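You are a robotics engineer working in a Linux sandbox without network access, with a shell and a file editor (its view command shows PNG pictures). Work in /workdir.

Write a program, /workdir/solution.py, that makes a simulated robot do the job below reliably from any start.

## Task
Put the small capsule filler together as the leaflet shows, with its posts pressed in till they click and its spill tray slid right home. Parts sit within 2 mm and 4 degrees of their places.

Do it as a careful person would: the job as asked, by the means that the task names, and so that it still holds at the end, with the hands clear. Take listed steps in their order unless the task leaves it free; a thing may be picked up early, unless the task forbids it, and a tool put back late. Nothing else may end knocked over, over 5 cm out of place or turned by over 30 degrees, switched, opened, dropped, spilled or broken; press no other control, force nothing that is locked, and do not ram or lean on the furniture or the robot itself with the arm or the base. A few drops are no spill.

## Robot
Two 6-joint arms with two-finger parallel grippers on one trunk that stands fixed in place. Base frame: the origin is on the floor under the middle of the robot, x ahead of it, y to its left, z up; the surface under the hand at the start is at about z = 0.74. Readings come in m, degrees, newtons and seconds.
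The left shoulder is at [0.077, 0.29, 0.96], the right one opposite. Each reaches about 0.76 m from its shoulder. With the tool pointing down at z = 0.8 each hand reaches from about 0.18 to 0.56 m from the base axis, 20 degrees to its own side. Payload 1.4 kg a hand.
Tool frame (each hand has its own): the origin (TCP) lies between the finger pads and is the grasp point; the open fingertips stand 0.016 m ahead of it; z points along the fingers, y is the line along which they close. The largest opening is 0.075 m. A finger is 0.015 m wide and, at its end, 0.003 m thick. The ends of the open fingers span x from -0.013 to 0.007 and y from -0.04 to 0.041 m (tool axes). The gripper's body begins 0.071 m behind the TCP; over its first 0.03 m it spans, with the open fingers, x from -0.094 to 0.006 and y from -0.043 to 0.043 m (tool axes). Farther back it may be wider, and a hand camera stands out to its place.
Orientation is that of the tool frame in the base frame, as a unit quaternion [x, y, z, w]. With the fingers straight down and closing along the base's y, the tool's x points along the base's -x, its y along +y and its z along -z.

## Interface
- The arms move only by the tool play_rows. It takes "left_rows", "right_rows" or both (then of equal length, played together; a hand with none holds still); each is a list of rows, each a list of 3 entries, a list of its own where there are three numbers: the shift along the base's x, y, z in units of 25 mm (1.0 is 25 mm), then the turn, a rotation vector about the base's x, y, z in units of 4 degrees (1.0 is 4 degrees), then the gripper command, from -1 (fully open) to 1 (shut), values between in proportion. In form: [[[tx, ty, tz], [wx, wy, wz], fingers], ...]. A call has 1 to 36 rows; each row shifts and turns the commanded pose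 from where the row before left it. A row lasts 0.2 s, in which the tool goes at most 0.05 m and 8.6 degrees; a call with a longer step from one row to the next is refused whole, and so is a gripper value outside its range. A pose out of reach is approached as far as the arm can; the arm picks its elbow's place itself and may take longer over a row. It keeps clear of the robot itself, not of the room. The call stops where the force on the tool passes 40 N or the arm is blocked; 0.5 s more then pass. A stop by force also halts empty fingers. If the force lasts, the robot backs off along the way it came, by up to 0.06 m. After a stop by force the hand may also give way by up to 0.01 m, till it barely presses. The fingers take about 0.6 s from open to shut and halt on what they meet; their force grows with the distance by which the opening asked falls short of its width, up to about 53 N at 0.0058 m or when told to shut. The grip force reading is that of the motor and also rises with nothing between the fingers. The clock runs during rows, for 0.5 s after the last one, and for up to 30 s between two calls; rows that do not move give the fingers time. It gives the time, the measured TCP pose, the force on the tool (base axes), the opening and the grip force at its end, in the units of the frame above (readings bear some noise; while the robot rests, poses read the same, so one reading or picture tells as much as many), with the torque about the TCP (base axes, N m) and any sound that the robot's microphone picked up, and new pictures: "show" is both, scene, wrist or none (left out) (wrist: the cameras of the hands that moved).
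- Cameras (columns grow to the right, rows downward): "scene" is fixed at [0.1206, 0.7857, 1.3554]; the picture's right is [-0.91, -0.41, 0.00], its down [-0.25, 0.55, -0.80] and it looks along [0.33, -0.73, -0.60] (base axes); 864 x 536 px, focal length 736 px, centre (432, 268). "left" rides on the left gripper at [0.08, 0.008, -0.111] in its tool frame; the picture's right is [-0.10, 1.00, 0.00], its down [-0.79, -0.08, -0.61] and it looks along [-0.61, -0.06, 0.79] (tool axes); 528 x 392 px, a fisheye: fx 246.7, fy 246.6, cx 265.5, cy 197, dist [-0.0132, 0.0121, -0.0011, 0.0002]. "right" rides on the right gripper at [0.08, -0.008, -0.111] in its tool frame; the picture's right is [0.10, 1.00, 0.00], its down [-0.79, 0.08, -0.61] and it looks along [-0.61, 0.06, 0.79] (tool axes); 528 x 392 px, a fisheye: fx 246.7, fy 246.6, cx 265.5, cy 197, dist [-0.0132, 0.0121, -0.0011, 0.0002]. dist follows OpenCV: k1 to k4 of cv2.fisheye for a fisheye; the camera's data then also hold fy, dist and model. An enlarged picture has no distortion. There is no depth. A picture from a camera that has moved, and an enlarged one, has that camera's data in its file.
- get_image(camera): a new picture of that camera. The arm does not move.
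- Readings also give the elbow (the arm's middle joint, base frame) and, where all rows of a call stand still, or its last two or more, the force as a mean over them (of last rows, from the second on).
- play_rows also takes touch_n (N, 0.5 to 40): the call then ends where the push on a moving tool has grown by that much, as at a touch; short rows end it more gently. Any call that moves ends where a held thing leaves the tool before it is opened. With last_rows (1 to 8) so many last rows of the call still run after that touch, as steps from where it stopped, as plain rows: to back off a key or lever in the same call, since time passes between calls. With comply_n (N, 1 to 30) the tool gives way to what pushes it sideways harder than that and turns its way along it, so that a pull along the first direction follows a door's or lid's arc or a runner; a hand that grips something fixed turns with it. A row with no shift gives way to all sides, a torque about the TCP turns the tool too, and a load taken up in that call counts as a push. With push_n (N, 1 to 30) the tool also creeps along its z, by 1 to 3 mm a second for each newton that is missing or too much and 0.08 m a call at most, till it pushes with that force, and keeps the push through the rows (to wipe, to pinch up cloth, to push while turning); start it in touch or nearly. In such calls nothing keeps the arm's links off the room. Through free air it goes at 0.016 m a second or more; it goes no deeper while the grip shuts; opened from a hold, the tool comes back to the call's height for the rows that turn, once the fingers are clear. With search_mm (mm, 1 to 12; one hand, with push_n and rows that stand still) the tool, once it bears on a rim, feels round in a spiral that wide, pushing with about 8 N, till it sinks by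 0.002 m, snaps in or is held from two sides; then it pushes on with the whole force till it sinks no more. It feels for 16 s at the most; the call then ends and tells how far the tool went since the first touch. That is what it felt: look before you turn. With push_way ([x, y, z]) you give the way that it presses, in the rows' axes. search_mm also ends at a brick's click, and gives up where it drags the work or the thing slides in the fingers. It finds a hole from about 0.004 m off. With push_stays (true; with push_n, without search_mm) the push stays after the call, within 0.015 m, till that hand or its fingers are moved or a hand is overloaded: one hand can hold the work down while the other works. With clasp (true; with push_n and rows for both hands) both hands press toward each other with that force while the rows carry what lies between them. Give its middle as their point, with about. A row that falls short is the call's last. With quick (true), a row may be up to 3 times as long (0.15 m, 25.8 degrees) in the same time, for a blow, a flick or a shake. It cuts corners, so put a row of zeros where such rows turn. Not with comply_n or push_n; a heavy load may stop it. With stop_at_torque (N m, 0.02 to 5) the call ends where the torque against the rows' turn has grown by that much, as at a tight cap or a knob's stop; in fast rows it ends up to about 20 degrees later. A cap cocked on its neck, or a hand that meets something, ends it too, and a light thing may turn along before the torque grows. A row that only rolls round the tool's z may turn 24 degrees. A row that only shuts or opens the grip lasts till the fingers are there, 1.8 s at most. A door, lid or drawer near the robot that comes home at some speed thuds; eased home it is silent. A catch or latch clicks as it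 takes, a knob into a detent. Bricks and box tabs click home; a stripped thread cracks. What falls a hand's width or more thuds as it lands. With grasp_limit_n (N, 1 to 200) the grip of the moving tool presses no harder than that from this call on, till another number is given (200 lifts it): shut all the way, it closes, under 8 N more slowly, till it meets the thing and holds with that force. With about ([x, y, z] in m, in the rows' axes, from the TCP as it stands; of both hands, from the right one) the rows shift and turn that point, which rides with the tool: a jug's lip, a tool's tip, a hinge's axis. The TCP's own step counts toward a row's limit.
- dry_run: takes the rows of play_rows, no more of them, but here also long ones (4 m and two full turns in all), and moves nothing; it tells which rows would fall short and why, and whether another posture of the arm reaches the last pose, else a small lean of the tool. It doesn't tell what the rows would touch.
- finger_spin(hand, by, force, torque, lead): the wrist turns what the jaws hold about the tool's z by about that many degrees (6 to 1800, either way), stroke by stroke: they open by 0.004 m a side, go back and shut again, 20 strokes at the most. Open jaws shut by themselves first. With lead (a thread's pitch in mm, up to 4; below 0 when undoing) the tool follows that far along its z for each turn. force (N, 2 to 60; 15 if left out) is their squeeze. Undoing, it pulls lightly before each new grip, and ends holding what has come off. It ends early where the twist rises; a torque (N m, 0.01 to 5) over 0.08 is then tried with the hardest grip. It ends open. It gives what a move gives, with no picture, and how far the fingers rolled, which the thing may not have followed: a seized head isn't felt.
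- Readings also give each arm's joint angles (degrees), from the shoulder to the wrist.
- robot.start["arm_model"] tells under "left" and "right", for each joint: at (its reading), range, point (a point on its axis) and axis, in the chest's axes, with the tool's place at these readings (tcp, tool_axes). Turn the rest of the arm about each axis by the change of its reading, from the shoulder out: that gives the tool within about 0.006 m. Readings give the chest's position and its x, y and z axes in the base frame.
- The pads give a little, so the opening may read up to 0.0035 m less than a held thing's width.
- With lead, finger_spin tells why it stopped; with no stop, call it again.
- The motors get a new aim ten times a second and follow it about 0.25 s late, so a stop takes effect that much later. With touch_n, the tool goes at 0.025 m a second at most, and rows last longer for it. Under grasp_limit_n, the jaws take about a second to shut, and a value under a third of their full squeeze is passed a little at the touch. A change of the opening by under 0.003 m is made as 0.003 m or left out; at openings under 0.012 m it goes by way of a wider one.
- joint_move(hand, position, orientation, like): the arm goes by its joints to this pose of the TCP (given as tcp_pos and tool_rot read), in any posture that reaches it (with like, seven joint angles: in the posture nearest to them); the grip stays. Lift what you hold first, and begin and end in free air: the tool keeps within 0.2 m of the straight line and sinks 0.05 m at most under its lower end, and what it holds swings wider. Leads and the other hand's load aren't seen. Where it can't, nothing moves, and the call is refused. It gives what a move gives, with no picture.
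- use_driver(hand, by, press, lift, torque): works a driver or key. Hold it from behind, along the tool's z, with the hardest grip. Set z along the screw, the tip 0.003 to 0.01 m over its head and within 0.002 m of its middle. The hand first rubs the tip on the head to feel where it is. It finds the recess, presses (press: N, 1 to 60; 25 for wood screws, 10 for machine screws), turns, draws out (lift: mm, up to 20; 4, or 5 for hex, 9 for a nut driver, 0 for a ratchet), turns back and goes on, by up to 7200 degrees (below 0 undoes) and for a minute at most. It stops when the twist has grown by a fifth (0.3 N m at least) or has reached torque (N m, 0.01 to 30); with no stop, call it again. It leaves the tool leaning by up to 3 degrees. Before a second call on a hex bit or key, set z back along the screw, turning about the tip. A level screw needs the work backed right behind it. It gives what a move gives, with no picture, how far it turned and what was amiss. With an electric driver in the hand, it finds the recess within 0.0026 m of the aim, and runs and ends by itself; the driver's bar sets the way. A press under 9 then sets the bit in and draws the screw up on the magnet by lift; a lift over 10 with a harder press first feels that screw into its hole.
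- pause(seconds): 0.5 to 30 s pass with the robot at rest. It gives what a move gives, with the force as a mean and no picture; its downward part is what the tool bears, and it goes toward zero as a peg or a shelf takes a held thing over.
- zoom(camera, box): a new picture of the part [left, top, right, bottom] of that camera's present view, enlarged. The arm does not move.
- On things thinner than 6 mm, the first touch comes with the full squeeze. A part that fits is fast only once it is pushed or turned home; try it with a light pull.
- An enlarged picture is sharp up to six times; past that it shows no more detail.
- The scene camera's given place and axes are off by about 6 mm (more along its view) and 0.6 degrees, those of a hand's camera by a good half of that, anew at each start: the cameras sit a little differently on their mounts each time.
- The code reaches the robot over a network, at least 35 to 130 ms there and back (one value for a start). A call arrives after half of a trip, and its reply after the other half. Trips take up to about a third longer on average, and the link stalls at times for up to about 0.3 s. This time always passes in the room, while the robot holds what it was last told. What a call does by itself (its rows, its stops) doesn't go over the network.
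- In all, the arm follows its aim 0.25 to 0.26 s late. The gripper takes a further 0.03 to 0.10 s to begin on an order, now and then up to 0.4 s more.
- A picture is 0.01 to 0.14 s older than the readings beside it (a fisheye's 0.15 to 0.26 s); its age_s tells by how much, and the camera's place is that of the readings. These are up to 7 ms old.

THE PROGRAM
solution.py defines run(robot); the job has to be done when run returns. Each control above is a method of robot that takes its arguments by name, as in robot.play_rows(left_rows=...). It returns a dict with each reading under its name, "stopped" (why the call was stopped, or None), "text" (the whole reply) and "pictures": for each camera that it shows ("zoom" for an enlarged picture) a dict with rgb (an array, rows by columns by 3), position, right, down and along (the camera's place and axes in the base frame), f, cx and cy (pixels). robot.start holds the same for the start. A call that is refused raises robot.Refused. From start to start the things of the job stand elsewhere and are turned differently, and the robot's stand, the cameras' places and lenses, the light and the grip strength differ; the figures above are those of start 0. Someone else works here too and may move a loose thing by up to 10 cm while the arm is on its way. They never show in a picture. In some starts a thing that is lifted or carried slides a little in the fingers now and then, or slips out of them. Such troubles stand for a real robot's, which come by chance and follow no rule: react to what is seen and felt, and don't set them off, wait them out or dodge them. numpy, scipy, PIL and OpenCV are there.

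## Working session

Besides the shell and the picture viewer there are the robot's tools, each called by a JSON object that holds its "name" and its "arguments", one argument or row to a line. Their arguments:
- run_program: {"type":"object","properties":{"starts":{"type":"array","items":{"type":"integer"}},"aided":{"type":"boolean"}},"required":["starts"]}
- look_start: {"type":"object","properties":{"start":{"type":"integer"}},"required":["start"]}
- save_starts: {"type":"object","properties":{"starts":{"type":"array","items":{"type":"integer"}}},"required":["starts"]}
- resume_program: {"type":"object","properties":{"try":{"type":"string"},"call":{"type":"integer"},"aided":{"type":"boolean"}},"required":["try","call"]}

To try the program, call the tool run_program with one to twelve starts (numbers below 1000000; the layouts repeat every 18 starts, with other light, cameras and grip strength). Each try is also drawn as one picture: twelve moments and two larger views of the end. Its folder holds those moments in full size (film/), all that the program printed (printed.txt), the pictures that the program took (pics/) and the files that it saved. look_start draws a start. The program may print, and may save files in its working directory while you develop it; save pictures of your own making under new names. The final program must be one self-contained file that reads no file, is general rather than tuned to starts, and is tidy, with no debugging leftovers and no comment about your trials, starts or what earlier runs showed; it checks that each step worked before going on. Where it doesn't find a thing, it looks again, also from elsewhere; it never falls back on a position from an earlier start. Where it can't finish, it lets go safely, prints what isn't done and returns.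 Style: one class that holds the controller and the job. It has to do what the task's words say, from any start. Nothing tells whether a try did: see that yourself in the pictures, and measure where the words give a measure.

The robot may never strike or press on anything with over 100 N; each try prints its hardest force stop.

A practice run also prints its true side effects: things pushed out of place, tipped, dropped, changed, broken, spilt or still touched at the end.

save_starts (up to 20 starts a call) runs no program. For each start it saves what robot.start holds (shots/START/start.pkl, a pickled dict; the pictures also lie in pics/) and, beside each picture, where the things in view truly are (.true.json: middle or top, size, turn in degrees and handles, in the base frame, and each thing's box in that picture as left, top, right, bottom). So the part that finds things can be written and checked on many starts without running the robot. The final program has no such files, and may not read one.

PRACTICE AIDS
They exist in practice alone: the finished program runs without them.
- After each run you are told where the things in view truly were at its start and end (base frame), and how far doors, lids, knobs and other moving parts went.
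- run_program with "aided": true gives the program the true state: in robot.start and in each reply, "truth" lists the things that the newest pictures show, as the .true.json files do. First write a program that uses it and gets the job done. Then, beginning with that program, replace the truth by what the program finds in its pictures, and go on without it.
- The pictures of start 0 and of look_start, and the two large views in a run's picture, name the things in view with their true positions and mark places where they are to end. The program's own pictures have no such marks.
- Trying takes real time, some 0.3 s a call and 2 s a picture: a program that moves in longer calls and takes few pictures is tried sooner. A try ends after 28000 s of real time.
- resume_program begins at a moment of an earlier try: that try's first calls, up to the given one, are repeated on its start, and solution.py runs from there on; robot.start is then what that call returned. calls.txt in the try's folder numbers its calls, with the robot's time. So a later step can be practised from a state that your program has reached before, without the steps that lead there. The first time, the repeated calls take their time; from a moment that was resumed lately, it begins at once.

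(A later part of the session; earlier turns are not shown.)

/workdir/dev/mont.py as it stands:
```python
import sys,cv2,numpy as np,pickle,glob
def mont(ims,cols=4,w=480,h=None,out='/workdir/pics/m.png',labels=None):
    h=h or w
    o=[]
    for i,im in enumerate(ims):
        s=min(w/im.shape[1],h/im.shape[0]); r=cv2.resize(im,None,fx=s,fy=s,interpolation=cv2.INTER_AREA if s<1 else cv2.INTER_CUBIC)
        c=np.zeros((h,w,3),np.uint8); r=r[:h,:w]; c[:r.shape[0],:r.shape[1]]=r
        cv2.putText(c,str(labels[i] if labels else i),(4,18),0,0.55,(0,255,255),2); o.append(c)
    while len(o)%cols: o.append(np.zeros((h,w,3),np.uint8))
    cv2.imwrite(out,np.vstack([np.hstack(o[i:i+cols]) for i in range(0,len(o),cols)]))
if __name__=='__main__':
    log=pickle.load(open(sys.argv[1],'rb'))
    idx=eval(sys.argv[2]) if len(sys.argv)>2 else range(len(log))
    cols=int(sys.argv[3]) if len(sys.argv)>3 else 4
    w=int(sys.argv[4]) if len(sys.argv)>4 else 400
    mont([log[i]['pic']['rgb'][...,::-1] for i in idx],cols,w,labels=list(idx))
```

View /workdir/pics/m.png

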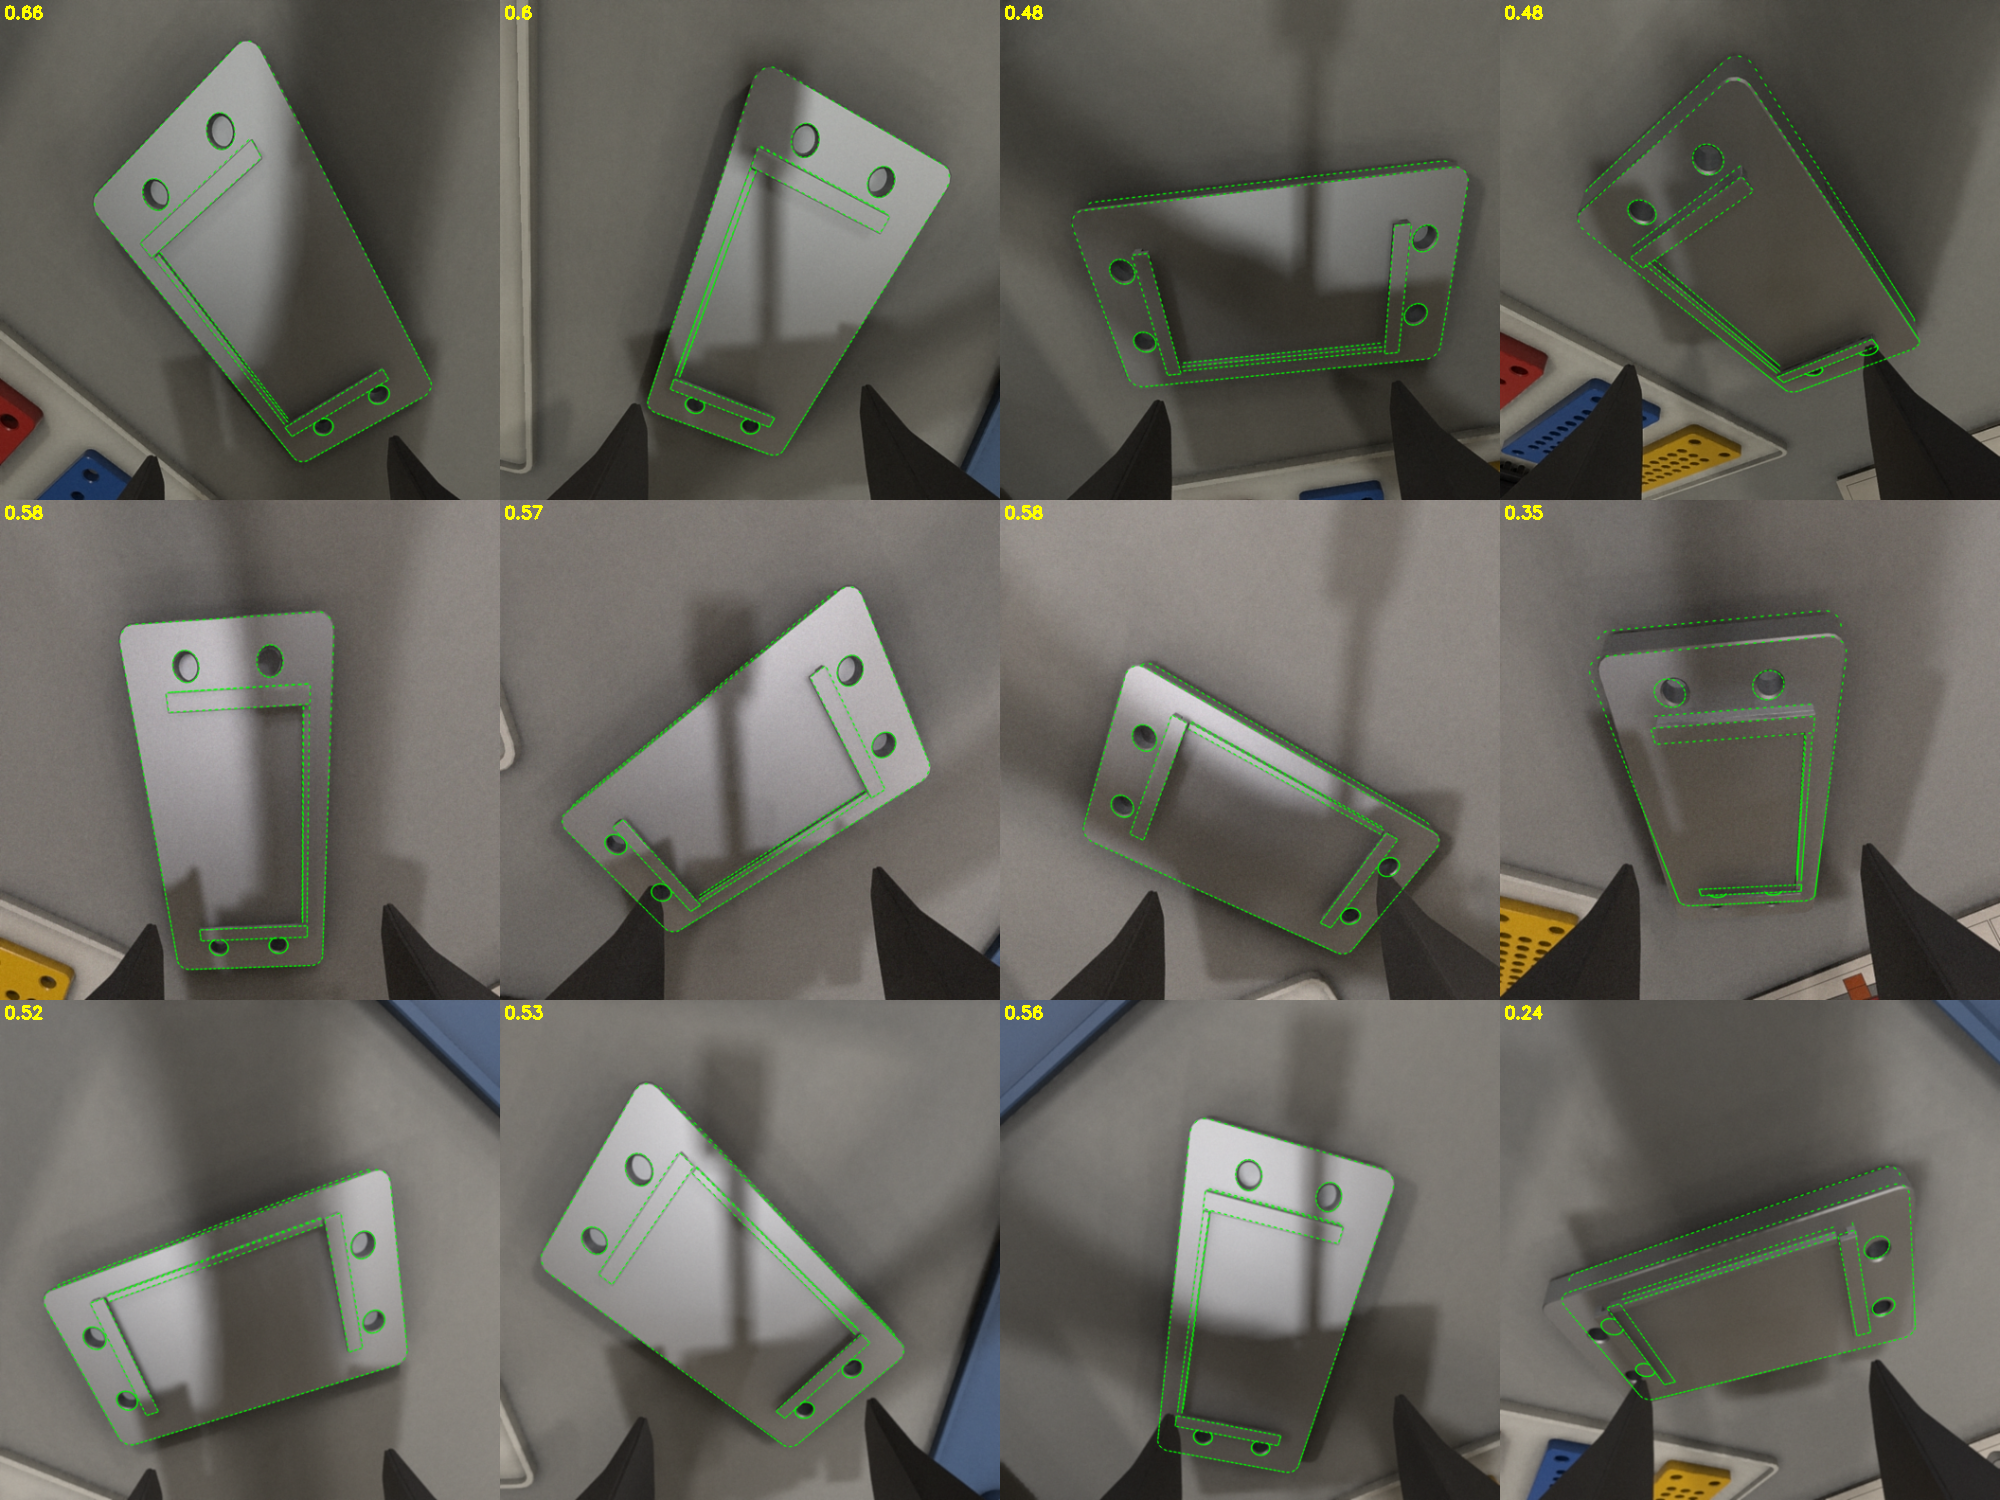

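```bash
cd /workdir; (python3 dev/geo2.py 'spill tray' "dict(floor=3,ft=3,top=9.3)" | tail -26; python3 dev/geo2.py 'narrow tamper' | tail -21; cp pics/m.png pics/m2.png) > a.txt & (python3 dev/geo2.py 'narrow body plate' | tail -21; python3 dev/geo2.py 'narrow capping plate' | tail -1;python3 dev/geo2.py 'narrow middle plate' | tail -1; python3 dev/geo2.py spacer | tail -1) > b.txt; wait; cat a.txt b.txt
```

```text
_start0 0.47 486 [-2.03 10.14  1.97  3.25 -0.29 -4.72]
_start0 0.43 493 [-11.13   3.55  -0.94   1.39   1.2   -4.82]
_start0 0.54 490 [ 5.55  5.2   3.6   2.64  1.48 -5.2 ]
_start0 0.44 482 [-2.78  8.62 -3.37  3.53  1.21 -3.92]
start10 0.55 531 [ 3.59  9.2  -0.5  -0.09 -2.13 -1.42]
start10 0.46 486 [ 0.15  9.24 -1.78  4.52 -1.17 -1.19]
start10 0.48 477 [10.47  3.39 -0.65 -4.06 -3.26 -1.88]
start10 0.19 485 [16.01 18.41  6.52  1.26  3.84  1.06]
start12 0.57 530 [ 6.43  2.27  2.44 -1.09 -0.5   3.43]
start12 0.5 525 [ 3.82  9.86 -2.28  7.03 -3.88  3.66]
start12 0.47 508 [ 5.8  -4.46  1.59 -0.78 -0.3   2.89]
start12 0.45 473 [ 6.75  4.64  3.99 -0.07 -2.17  2.86]
start13 0.47 475 [-10.21   0.23   4.37   0.98   1.29  -1.91]
start13 0.55 543 [-9.48 -7.91  2.    0.28  3.61 -1.97]
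start13 0.42 508 [-5.65  5.68  5.11  2.19  3.18 -2.21]
start13 0.38 475 [-12.32  -0.01  -4.26   2.21   5.17  -0.85]
_start2 0.52 473 [-1.55 -3.68 -0.74 -1.66 -1.38  4.17]
_start2 0.47 492 [ 3.26 -4.82  3.51 -3.03  1.02  4.12]
_start2 0.53 513 [-7.12  1.09 -0.48 -1.15  2.24  3.88]
_start2 0.42 477 [-2.52 -1.89 -6.1  -3.43  1.33  3.1 ]
scene 0.51
scene 0.54
scene 0.47
scene 0.48
scene 0.51
{'fx': 50.0, 'hy': 27.97, 'ft': 2.49, 'wx': 45.91, 'wt': 2.38, 'top': 7.52, 'floor': 2.71, 'tx': 11.01, 'tt': 2.58, 'k0': -41.44, 'k1': -54.54, 'kx': 11.47, 'kt': 18.0, 'cy': 3.97, 'cx': 3.04, 'kb': 0.72} 0.6807700590714484
_start0 0.74 199 [-1.32  0.94 -7.02  0.02 -2.01 -1.98]
_start0 0.5 223 [-0.89 -0.53 -7.83 -0.48 -3.22 -2.31]
_start0 0.5 232 [ 2.71 -0.01 -6.19  0.04 -1.77 -1.35]
start10 0.61 184 [-11.38  -2.53  -2.78   1.11   1.09  -0.74]
start10 0.5 238 [-11.74  -6.98  -0.59  -0.02   0.45  -0.85]
start10 0.64 196 [-11.55  -3.45  -0.99   0.33   3.07  -1.81]
start12 0.63 238 [-1.53  0.75 -4.48 -0.14  0.71 -0.25]
start12 0.45 223 [-2.98  1.42 -6.08 -1.63 -0.93 -0.72]
start12 0.47 233 [ 0.19  0.84 -5.85  0.4   2.42 -0.12]
start13 0.69 221 [-3.8   1.34 -3.21  0.64  2.31 -3.81]
start13 0.53 238 [-4.68  0.77 -8.64  0.52 -0.51 -4.56]
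start13 0.52 232 [  2.8   -0.08 -11.28   2.33   0.72  -2.84]
_start2 0.56 219 [  9.15   1.03 -12.47   3.68  -1.39   2.55]
_start2 0.71 238 [  5.18  10.12 -10.99   2.41  -0.43   2.38]
_start2 0.5 197 [ 9.41 -3.29 -4.96  1.05  2.05  2.71]
scene 0.59
scene 0.52
scene 0.5
scene 0.18
scene 0.51
{'hx': 49.0, 'hy': 18.59, 'z0': 12.54, 'z1': 16.68, 'gx': 29.71, 'gy': 5.78, 'top': 34.0, 'b': -0.37} 0.6408837600422569
_start0 0.48 466 [-3.17  4.51 -0.64 -0.08 -3.39 -1.48]
_start0 0.49 429 [-2.07 -0.15  1.03 -0.46 -0.6  -1.38]
_start0 0.49 469 [-1.04  3.44 -0.49  1.68 -1.57 -1.03]
start10 0.41 467 [-3.    1.97  2.49 -1.34  0.25 -1.19]
start10 0.49 484 [-2.16 -3.52  3.06 -0.16 -1.02 -0.77]
start10 0.44 469 [-2.01  0.39  2.81  0.55  0.2  -0.95]
start12 0.46 467 [-3.38 -0.11  3.5  -1.68  1.35  0.35]
start12 0.46 431 [-3.37 -2.54  3.29 -2.57  1.6   0.39]
start12 0.47 469 [-0.15 -1.53 -1.3  -0.29  1.28  0.57]
start13 0.53 467 [-6.98  1.46  3.64 -0.16  1.63 -3.56]
start13 0.51 430 [-6.   -4.01  1.77 -0.99  2.25 -3.48]
start13 0.48 469 [-3.51 -1.07 -2.81  2.48  1.6  -2.7 ]
_start2 0.5 467 [ 7.15  5.4  -4.84  1.01 -0.6   1.8 ]
_start2 0.43 431 [ 2.91 12.36 -4.63  0.66  1.19  1.82]
_start2 0.48 470 [ 8.89  1.57 -2.34  1.36 -0.4   2.76]
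scene 0.62
scene 0.46
scene 0.61
scene 0.38
scene 0.57
{'top': 9.0, 'hx': 73.57, 'hy': 27.42, 'rad': 5.23, 'post': 4.42, 'cap': 3.78, 'bev': 0.58, 'px': 62.0, 'py': 15.93, 'pitch': 12.02} 0.6943131790413473
{'top': 12.0, 'hx': 73.55, 'hy': 27.44, 'rad': 5.34, 'post': 4.44, 'cap': 3.8, 'bev': 0.58, 'px': 62.0, 'py': 15.93, 'pitch': 12.01} 0.7113725298484088
{'top': 9.0, 'hx': 73.58, 'hy': 27.39, 'rad': 5.23, 'post': 4.41, 'cap': 3.76, 'bev': 0.64, 'px': 62.0, 'py': 15.96, 'pitch': 12.01} 0.742783408296201
{'r': 7.0, 'top': 17.01, 'bore': 4.39, 'b': 0.0} 0.8533361387624362
```

```bash
cd /workdir; ls; ls dev runs; wc -l dev/*.py; cat solution.py
```

```text
a.txt
b.txt
dev
pics
runs
shots
solution.py
start0
truth.py
dev:
__pycache__
dlib.py
fit0.py
geo1.py
geo2.py
kin.py
models.py
mont.py
rect.py
vis.py

runs:
002_start0
003_start0
004_start0
005_start10
005_start11
005_start12
005_start13
005_start8
006_start0
007_start0
008_start0
008_start10
008_start12
008_start13
008_start2
   61 dev/dlib.py
   68 dev/fit0.py
   14 dev/geo1.py
   48 dev/geo2.py
   30 dev/kin.py
   40 dev/models.py
   16 dev/mont.py
   14 dev/rect.py
  300 dev/vis.py
  591 total
import sys; sys.path.insert(0,'/workdir/dev')
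from dlib import *
import time,json
def run(robot):
    L=Arm(robot,'left');R=Arm(robot,'right')
    tr=robot.start['truth']; json.dump(tr,open('truth.json','w'))
    R.go([0.3,-0.3,0.98],tool(0))
    def view(A,t,yaw,z,fw,rad,lean=0,tag=None):
        c=np.array(t['centre']); sh=np.array([0.06,0.3 if A is L else -0.3]); a=np.degrees(np.arctan2(*(c[:2]-sh)[::-1]))+yaw
        p=np.r_[c[:2]+rz(a)[:2,0]*fw,z]
        A.go([A.p[0],A.p[1],max(A.p[2],0.86)]); A.go([p[0],p[1],max(z,0.86)],tool(a,lean),hold=0); A.go(p,hold=2)
        A.zoom_at(c,rad,t)
    b=find(robot,'filler base')[0]
    for yaw,z,fw,lean in((0,0.85,0.02,0),(60,0.83,0.01,0),(-60,0.83,0.01,0),(0,0.82,-0.03,20)): view(L,b,yaw,z,fw,0.09,lean)
    L.go([0.33,0.2,0.9],tool(0))
    for g in (-1,-0.5,0,0.5,0.8,1):
        L.go(L.p,None,g,hold=5); L.zoom([150,130,380,300],'fingers')
    L.g=-1
    b=find(robot,'spill tray')[0]
    for yaw,z,fw,lean in((0,0.83,0.03,0),(70,0.83,0.02,0),(-70,0.83,0.02,0),(0,0.83,-0.03,20)): view(L,b,yaw,z,fw,0.07,lean)
    for b in find(robot,'guide post')[1:3]:
        view(L,b,0,0.85,-0.02,0.045,15)
    for b in find(robot,'spacer')[:2]:
        view(L,b,0,0.85,0.0,0.02,10)
    L.go([0.3,0.3,0.95],tool(0))
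    for n in ('narrow body plate','narrow middle plate','narrow capping plate','narrow tamper'):
        b=find(robot,n)[0]
        for yaw,z,fw,lean in((0,0.83,0.02,0),(60,0.83,0.0,0),(-20,0.82,-0.03,20)): view(R,b,yaw,z,fw,0.085 if 'plate' in n else 0.06,lean)
    R.go([0.36,-0.08,0.9],tool(0))
    for g in (-1,-0.5,0,0.5,0.8,1):
        R.go(R.p,None,g,hold=5); R.zoom([150,130,380,300],'fingers')
    L.save();R.save()
```

```bash
cd /workdir; cat dev/vis.py; cat dev/models.py
```

```text
from types import SimpleNamespace as Record

import cv2
import numpy as np
from scipy.spatial import ConvexHull
from scipy.spatial.transform import Rotation

MM = 0.001
DEG = np.pi / 180
UP = np.array([0.0, 0.0, 1.0])


def turn(vector):
    return cv2.Rodrigues(np.asarray(vector, float))[0]


def turn_vector(matrix):
    return Rotation.from_matrix(matrix).as_rotvec()


def pose(place=(0, 0, 0), axes=None):
    result = np.eye(4)
    result[:3, 3] = place
    if axes is not None:
        result[:3, :3] = axes
    return result


def flat_pose(x, y, z, yaw=0.0):
    return pose((x, y, z), turn(UP * yaw))


def inverse(frame):
    return pose(-frame[:3, :3].T @ frame[:3, 3], frame[:3, :3].T)


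def carry(frame, points):
    return np.asarray(points) @ frame[:3, :3].T + frame[:3, 3]


def nudge(frame, step):
    """Shift a frame by step[:3] and turn it about its own origin by step[3:]."""
    return pose(frame[:3, 3] + step[:3], turn(step[3:]) @ frame[:3, :3])


def difference(frame, origin):
    """The step that nudges origin onto frame."""
    return np.r_[frame[:3, 3] - origin[:3, 3], turn_vector(frame[:3, :3] @ origin[:3, :3].T)]


def heading(frame):
    return np.arctan2(frame[1, 0], frame[0, 0])


def wrap(angle, period=2 * np.pi):
    return (angle + period / 2) % period - period / 2


def unit(vectors):
    return vectors / np.maximum(np.linalg.norm(vectors, axis=-1, keepdims=True), 1e-12)


# ---- shapes (mm)

def line(a, b, step=2.5):
    a, b = np.array(a, float), np.array(b, float)
    count = max(1, round(np.linalg.norm(b - a) / step))
    return np.c_[a + (np.arange(count)[:, None] + 0.5) / count * (b - a), np.tile(unit(b - a), (count, 1))]


def path(corners, step=2.5):
    return np.vstack([line(a, b, step) for a, b in zip(corners, corners[1:])])


def ring(x, y, z, radius, count=16, arc=(0, 360)):
    angle = (arc[0] + (np.arange(count) + 0.5) / count * (arc[1] - arc[0])) * DEG
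    c, s = np.cos(angle), np.sin(angle)
    return np.c_[x + radius * c, y + radius * s, z + 0 * c, -s, c, 0 * c]


def outline(half_x, half_y, z, radius=0.0, y=0.0, step=2.5):
    a, b = half_x - radius, half_y - radius
    edges = [line((-a, y + s * half_y, z), (a, y + s * half_y, z), step) for s in (1, -1)]
    edges += [line((s * half_x, y - b, z), (s * half_x, y + b, z), step) for s in (1, -1)]
    if radius > 2:
        for k, (sx, sy) in enumerate(((1, 1), (-1, 1), (-1, -1), (1, -1))):
            edges.append(ring(sx * a, y + sy * b, z, radius, 3, (90 * k, 90 * k + 90)))
    return np.vstack(edges)


def mirrored(edges):
    return np.vstack([edges, edges * [-1, 1, 1, -1, 1, 1]])


def hull(points):
    planes = np.unique(ConvexHull(np.array(points, float) * MM).equations.round(7), axis=0)
    return planes


def block(xs, ys, zs):
    return hull([(x, y, z) for x in xs for y in ys for z in zs])


def prism(edges, z0, z1):
    return hull([(x, y, z) for x, y in edges[:, :2] for z in (z0, z1)])


def shape(edges, solids=(), rods=()):
    edges = np.vstack(edges) * [MM, MM, MM, 1, 1, 1]
    return Record(edges=edges, solids=list(solids), rods=list(rods))


def hidden(points, eye, solids, margin):
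    """Which points lie behind or in any of the convex solids, grown by margin."""
    result = np.zeros(len(points), bool)
    for planes in solids:
        at_point = points @ planes[:, :3].T + planes[:, 3] - margin
        at_eye = planes[:, :3] @ eye + planes[:, 3] - margin
        slope = at_eye - at_point
        cut = -at_point / np.where(np.abs(slope) < 1e-12, 1e-12, slope)
        enter = np.where(slope < 0, cut, 0).max(1).clip(0)
        leave = np.where(slope >= 0, cut, 1).min(1).clip(None, 1)
        result |= enter < leave
    return result


def edges_seen(part, frame, view, blockers=(), margin=1.5 * MM):
    """The edge points and directions of a part that the view shows, in the part's own frame."""
    eye = carry(inverse(frame), view.camera[:3, 3])
    edges = [part.edges]
    for x, y, z0, z1, radius in part.rods:
        offset = eye[:2] / MM - (x, y)
        spread = np.arccos(min(1.0, radius / np.linalg.norm(offset)))
        for angle in np.arctan2(offset[1], offset[0]) + np.array([spread, -spread]):
            px, py = x + radius * np.cos(angle), y + radius * np.sin(angle)
            edges.append(line((px, py, z0), (px, py, z1), 1.5) * [MM, MM, MM, 1, 1, 1])
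    edges = np.vstack(edges)
    edges = edges[~hidden(edges[:, :3], eye, part.solids, -0.15 * MM)]
    for other, other_frame in blockers:
        into = inverse(other_frame)
        edges = edges[~hidden(carry(into @ frame, edges[:, :3]), carry(into, view.camera[:3, 3]), other.solids, margin)]
    return edges


def project(view, points):
    local = carry(inverse(view.camera), points)
    return view.f * local[..., :2] / np.maximum(local[..., 2:], 1e-3) + view.centre


def rays(view, pixels):
    pixels = np.asarray(pixels, float)
    flat = (pixels - view.centre) / view.f
    return np.concatenate([flat, np.ones_like(flat[..., :1])], -1) @ view.camera[:3, :3].T


def on_plane(view, pixels, z):
    way = rays(view, pixels)
    return view.camera[:3, 3] + way * ((z - view.camera[2, 3]) / np.minimum(way[..., 2:], -1e-3))


def inside(view, pixels, border=3):
    height, width = view.rgb.shape[:2]
    return (pixels > border).all(-1) & (pixels < (width - 1 - border, height - 1 - border)).all(-1)


def make_view(picture, camera=None):
    if camera is None:
        axes = np.array([picture["right"], picture["down"], picture["along"]]).T
        camera = pose(picture["position"], Rotation.from_matrix(axes).as_matrix())
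    rgb = picture["rgb"]
    tone = cv2.GaussianBlur(np.log(rgb.astype(np.float32) + 25), (0, 0), 0.9)
    grain = float(np.median(np.linalg.norm(tone[:, 2:] - tone[:, :-2], axis=2)))
    return Record(rgb=rgb, tone=tone, grain=max(grain, 0.004), f=picture["f"], camera=camera, maps={},
                  centre=np.array([picture["cx"], picture["cy"]]) - 0.5)


def in_picture(view, frame, edges):
    """Pixels, edge normals, and how a nudge of the frame moves each edge along its normal."""
    world = carry(frame, edges[:, :3])
    local = carry(inverse(view.camera), world)
    depth = np.maximum(local[:, 2:], 1e-3)
    flat = local[:, :2] / depth
    way = edges[:, 3:] @ frame[:3, :3].T @ view.camera[:3, :3]
    tangent = unit(way[:, :2] - flat * way[:, 2:])
    normal = np.c_[-tangent[:, 1], tangent[:, 0]]
    pull = (np.c_[normal, -(normal * flat).sum(1)] * view.f / depth) @ view.camera[:3, :3].T
    return view.f * flat + view.centre, normal, np.c_[pull, np.cross(world - frame[:3, 3], pull)]


def edge_peaks(view, pixels, normals, span):
    """Offsets and strengths (0 to 1) of the picture's edges across each model edge."""
    offsets = np.arange(-span - 2, span + 2.1, 1.0)
    along = np.c_[normals[:, 1], -normals[:, 0]]
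    profile = 0
    for slide in (-1.5, 0, 1.5):
        spots = ((pixels + slide * along)[:, None] + offsets[:, None] * normals[:, None]).astype(np.float32)
        profile = profile + cv2.remap(view.tone, spots[..., 0], spots[..., 1], cv2.INTER_LINEAR,
                                      borderMode=cv2.BORDER_REPLICATE) / 3
    slope = np.linalg.norm(profile[:, 2:] - profile[:, :-2], axis=2)
    before, middle, after = slope[:, :-2], slope[:, 1:-1], slope[:, 2:]
    places = offsets[2:-2] + 0.5 * ((before - after) / np.minimum(before - 2 * middle + after, -1e-9)).clip(-1, 1)
    strength = middle ** 2 / (middle ** 2 + (3 * view.grain + 0.02) ** 2) * (middle / (middle + 0.1) + 1) / 2
    return places, strength * ((middle >= before) & (middle > after))


def refine(views, part, frame, prior, blockers=(), blur=2.0, about=None):
    """Fit a part's edges to the views. prior is the covariance of the frame about `about`.

    Returns the frame, the share of its edges that were found, and the information matrix of the fit."""
    about = frame if about is None else about
    prior_weight = np.linalg.inv(prior)
    seen = [edges_seen(part, frame, view, blockers) for view in views]
    result = Record(frame=frame, score=0.0, count=0, info=np.zeros((6, 6)))
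    for width in (blur, 0.7 * blur, 0.45 * blur, 0.3 * blur, 0.2, 0.15):
        normal_matrix, gradient, found, count = np.zeros((6, 6)), np.zeros(6), 0.0, 0
        data = []
        for view, edges in zip(views, seen):
            pixels, normals, jacobian = in_picture(view, frame, edges)
            keep = inside(view, pixels)
            if keep.sum() < 6:
                continue
            sigma = max(0.7, max(width, 0.15) * MM * np.median(np.linalg.norm(jacobian[keep, :3], axis=1)))
            data.append((jacobian[keep], sigma) + edge_peaks(view, pixels[keep], normals[keep], int(3 * sigma + 2)))
        if not data:
            return result
        step, offset = np.zeros(6), difference(frame, about)
        for _ in range(4):
            normal_matrix, gradient, found, count = np.zeros((6, 6)), np.zeros(6), 0.0, 0
            for jacobian, sigma, places, strength in data:
                belief = strength * np.exp(-0.5 * ((places - (jacobian @ step)[:, None]) / sigma) ** 2)
                total = belief.sum(1)
                weight = total / (total + 0.15) / (2 * sigma) ** 2
                target = (belief * places).sum(1) / (total + 1e-12)
                normal_matrix += jacobian.T @ (jacobian * weight[:, None])
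                gradient += jacobian.T @ (weight * target)
                found += belief.max(1).sum()
                count += len(total)
            step = np.linalg.solve(normal_matrix + prior_weight, gradient - prior_weight @ offset)
        frame = nudge(frame, step)
        result = Record(frame=frame, score=found / count, count=count, info=normal_matrix)
    return result


def edge_map(view, blur):
    """How near each pixel lies to an edge, for eight edge directions. blur is in pixels."""
    if "thin" not in view.maps:
        dx, dy = (cv2.Sobel(view.tone, cv2.CV_32F, *order) / 4 for order in ((1, 0), (0, 1)))
        xx, yy, xy = (cv2.GaussianBlur((a * b).sum(2), (0, 0), 0.7) for a, b in ((dx, dx), (dy, dy), (dx, dy)))
        angle = 0.5 * np.arctan2(2 * xy, xx - yy)
        power = np.sqrt((xx - yy) ** 2 + 4 * xy ** 2)
        columns, rows = np.meshgrid(*(np.arange(n, dtype=np.float32) for n in power.shape[::-1]))
        sides = [cv2.remap(power, columns + s * np.cos(angle), rows + s * np.sin(angle), cv2.INTER_LINEAR) for s in (1, -1)]
        view.maps["thin"] = angle, power / (power + (3 * view.grain + 0.02) ** 2) * (power >= np.maximum(*sides))
    blur = max(1.0, round(2 * blur) / 2)
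    if blur not in view.maps:
        angle, strength = view.maps["thin"]
        layers = []
        for k in range(8):
            layer = (strength * np.cos(angle - k * np.pi / 8) ** 16).astype(np.float32)
            layer = cv2.GaussianBlur(layer, (0, 0), blur) * (2.5 * blur)
            layer = np.minimum(layer, 1)
            layers.append(layer - cv2.blur(layer, (int(10 * blur) | 1,) * 2))
        view.maps[blur] = np.array(layers)
    return view.maps[blur]


def rate(view, part, frame, shifts, blur, blockers=(), most=220):
    """How well the part's edges suit the view for each shift of the frame. blur is in mm."""
    edges = edges_seen(part, frame, view, blockers)
    edges = edges[::max(1, len(edges) // most)]
    if len(edges) < 6:
        return np.zeros(len(shifts))
    _, normals, jacobian = in_picture(view, frame, edges)
    layers = edge_map(view, blur * MM * np.median(np.linalg.norm(jacobian[:, :3], axis=1)))
    layer = np.round(np.arctan2(normals[:, 1], normals[:, 0]) / (np.pi / 8)).astype(int) % 8
    pixels = project(view, carry(frame, edges[:, :3])[None] + shifts[:, None])
    keep = inside(view, pixels)
    pixels = np.where(keep[..., None], pixels + 0.5, 0).astype(int)
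    return (layers[layer, pixels[..., 1], pixels[..., 0]] * keep).sum(1) / np.maximum(keep.sum(1), 0.6 * len(edges))


def spread(shift, lift, tilt, yaw):
    """A covariance from deviations in mm and degrees."""
    return np.diag(np.square([shift * MM, shift * MM, lift * MM, tilt * DEG, tilt * DEG, yaw * DEG]))


def search(view, part, frame, reach, yaws, prior, blockers=(), blur=1.5, tries=3):
    """Try level shifts within reach (mm) at each of the yaws (degrees), then refine the best."""
    steps = np.arange(-reach, reach + 0.1, min(1.3 * blur, max(reach, 0.1))) * MM
    shifts = np.array([(x, y, 0) for x in steps for y in steps])
    guesses = []
    for yaw in yaws:
        turned = nudge(frame, np.r_[0, 0, 0, UP * yaw * DEG])
        scores = rate(view, part, turned, shifts, blur, blockers)
        for _ in range(tries):
            best = scores.argmax()
            guesses.append((scores[best], nudge(turned, np.r_[shifts[best], 0, 0, 0])))
            scores = np.where(np.linalg.norm(shifts - shifts[best], axis=1) < 3 * blur * MM, -1, scores)
    guesses.sort(key=lambda guess: -guess[0])
    return max((refine([view], part, guess, prior, blockers, blur) for _, guess in guesses[:tries]), key=lambda fit: fit.score)
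from vis import *
HOLES=[(sx*62,sy*16) for sx in (1,-1) for sy in (1,-1)]
def base_shape(hx=76,hy=40,top=16,rad=6,hole=5,lip_in=48,lip_out=54.5,y0=-24,y1=31.3,rail=22,stop0=28.6,stop=20,stopx=47.5,bev=0.4,px=62,py=16,foot=2):
    e=[outline(hx-bev,hy-bev,top-bev*0.5,rad),outline(hx-bev,hy-bev,foot,rad)]
    e+=[ring(np.sign(x)*px,np.sign(y)*py,top,hole,20) for x,y in HOLES]
    e+=[mirrored(path([(lip_in,y0,rail),(lip_out,y0,rail),(lip_out,y1,rail),(lip_in,y1,rail),(lip_in,y0,rail)]))]
    e+=[mirrored(line((lip_out,y0,top),(lip_out,y1,top)))]
    e+=[line((-stopx,y,z),(stopx,y,z)) for y in (stop0,y1) for z in (top,stop)]
    sol=[prism(outline(hx-bev,hy-bev,0,rad),foot,top-bev*.5),block((-stopx,stopx),(stop0,y1),(top-1,stop))]
    sol+=[block((s*lip_in,s*lip_out),(y0,y1),(rail-2.5,rail)) for s in (1,-1)]+[block((s*51,s*lip_out),(y0,y1),(top-1,rail)) for s in (1,-1)]
    return shape(e,sol)
def plate_shape(top=9,hx=73,hy=27,rad=5,post=5.2,cap=4.4,bev=0.3,px=62,py=16,pitch=12):
    e=[outline(hx-bev,hy-bev,top-bev*.5,rad),outline(hx-bev,hy-bev,bev,rad)]
    e+=[ring(np.sign(x)*px,np.sign(y)*py,top,post,16) for x,y in HOLES]+[ring(pitch*(i-3.5),pitch*(j-1),top,cap,8) for i in range(8) for j in range(3)]
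    return shape(e,[prism(outline(hx-bev,hy-bev,0,rad),bev,top-bev*.5)])
def spill_shape(fx=50,hy=28,ft=2.5,wx=46.5,wt=2.5,top=9,floor=2.5,tx=11,tt=2.5,k0=-42,k1=-54,kx=11,kt=18,cy=4,cx=3,kb=0.5):
    e=[outline(wx,hy,top),outline(wx-wt,hy-wt,top),outline(wx-wt,hy-wt,floor)]
    for z in (0,ft): e+=[mirrored(path([(wx,-hy,z),(fx,-hy,z),(fx,hy-cy,z),(fx-cx,hy,z)]))]
    e+=[line((-wx,hy,0),(wx,hy,0)),mirrored(line((tx,-hy,0),(wx,-hy,0))),mirrored(line((wx,-hy,ft),(wx,hy,ft)))]
    e+=[mirrored(line((tx,-hy,z),(tx,k0,z))) for z in (0,tt)]
    e+=[outline(kx-kb,(k0-k1)/2-kb,z,1,(k0+k1)/2,1.5) for z in (kb,kt-kb)]
    e+=[mirrored(line((kx-kb,y,tt),(kx-kb,y,kt-1),1.5)) for y in (k0-kb,k1+kb)]
    sol=[hull([(s*x,y,z) for s in (1,-1) for x,y in ((fx,-hy),(fx,hy-cy),(fx-cx,hy)) for z in (0,min(ft,floor))]),block((-tx,tx),(k0,-hy+1),(0,tt)),block((-kx+kb,kx-kb),(k1+kb,k0-kb),(kb,kt-kb))]
    sol+=[block((-wx,wx),(s*hy,s*(hy-wt)),(1,top)) for s in (1,-1)]+[block((s*wx,s*(wx-wt)),(-hy,hy),(1,top)) for s in (1,-1)]
    return shape(e,sol)
def tamper_shape(hx=49,hy=19,z0=12,z1=16,gx=30,gy=7,top=34,b=0.7):
    e=[outline(hx,hy,z) for z in (z0,z1)]+[outline(gx-b,gy-b,top-b,2),outline(gx,gy,z1,2)]
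    return shape(e,[block((-hx,hx),(-hy,hy),(z0,z1)),block((-gx+b,gx-b),(-gy+b,gy-b),(z1-1,top-b))])
def spacer_shape(r=7,top=18,bore=4.9,b=0.0):
    return shape([ring(0,0,top,r-b,24),ring(0,0,top,bore,20),ring(0,0,0,r,24)],[prism(ring(0,0,0,r/np.cos(np.pi/24)-0.05,24),0,top)],[(0,0,0,top,r)])
def draw(view,part,frame,blockers=(),im=None,col=(0,255,0),scale=1):
    if im is None: im=cv2.resize(view.rgb[...,::-1].copy(),None,fx=scale,fy=scale,interpolation=cv2.INTER_CUBIC)
    e=edges_seen(part,frame,view,blockers)
    if len(e)==0: return im
    p,n,_=in_picture(view,frame,e); p=(p+.5)*scale-.5
    for a,b in zip(p,n):
        if np.abs(a).max()>5000: continue
        t=np.array([b[1],-b[0]])*1.5
        cv2.line(im,tuple(((a-t)*16).round().astype(int).tolist()),tuple(((a+t)*16).round().astype(int).tolist()),col,1,cv2.LINE_AA,4)
    return im
```

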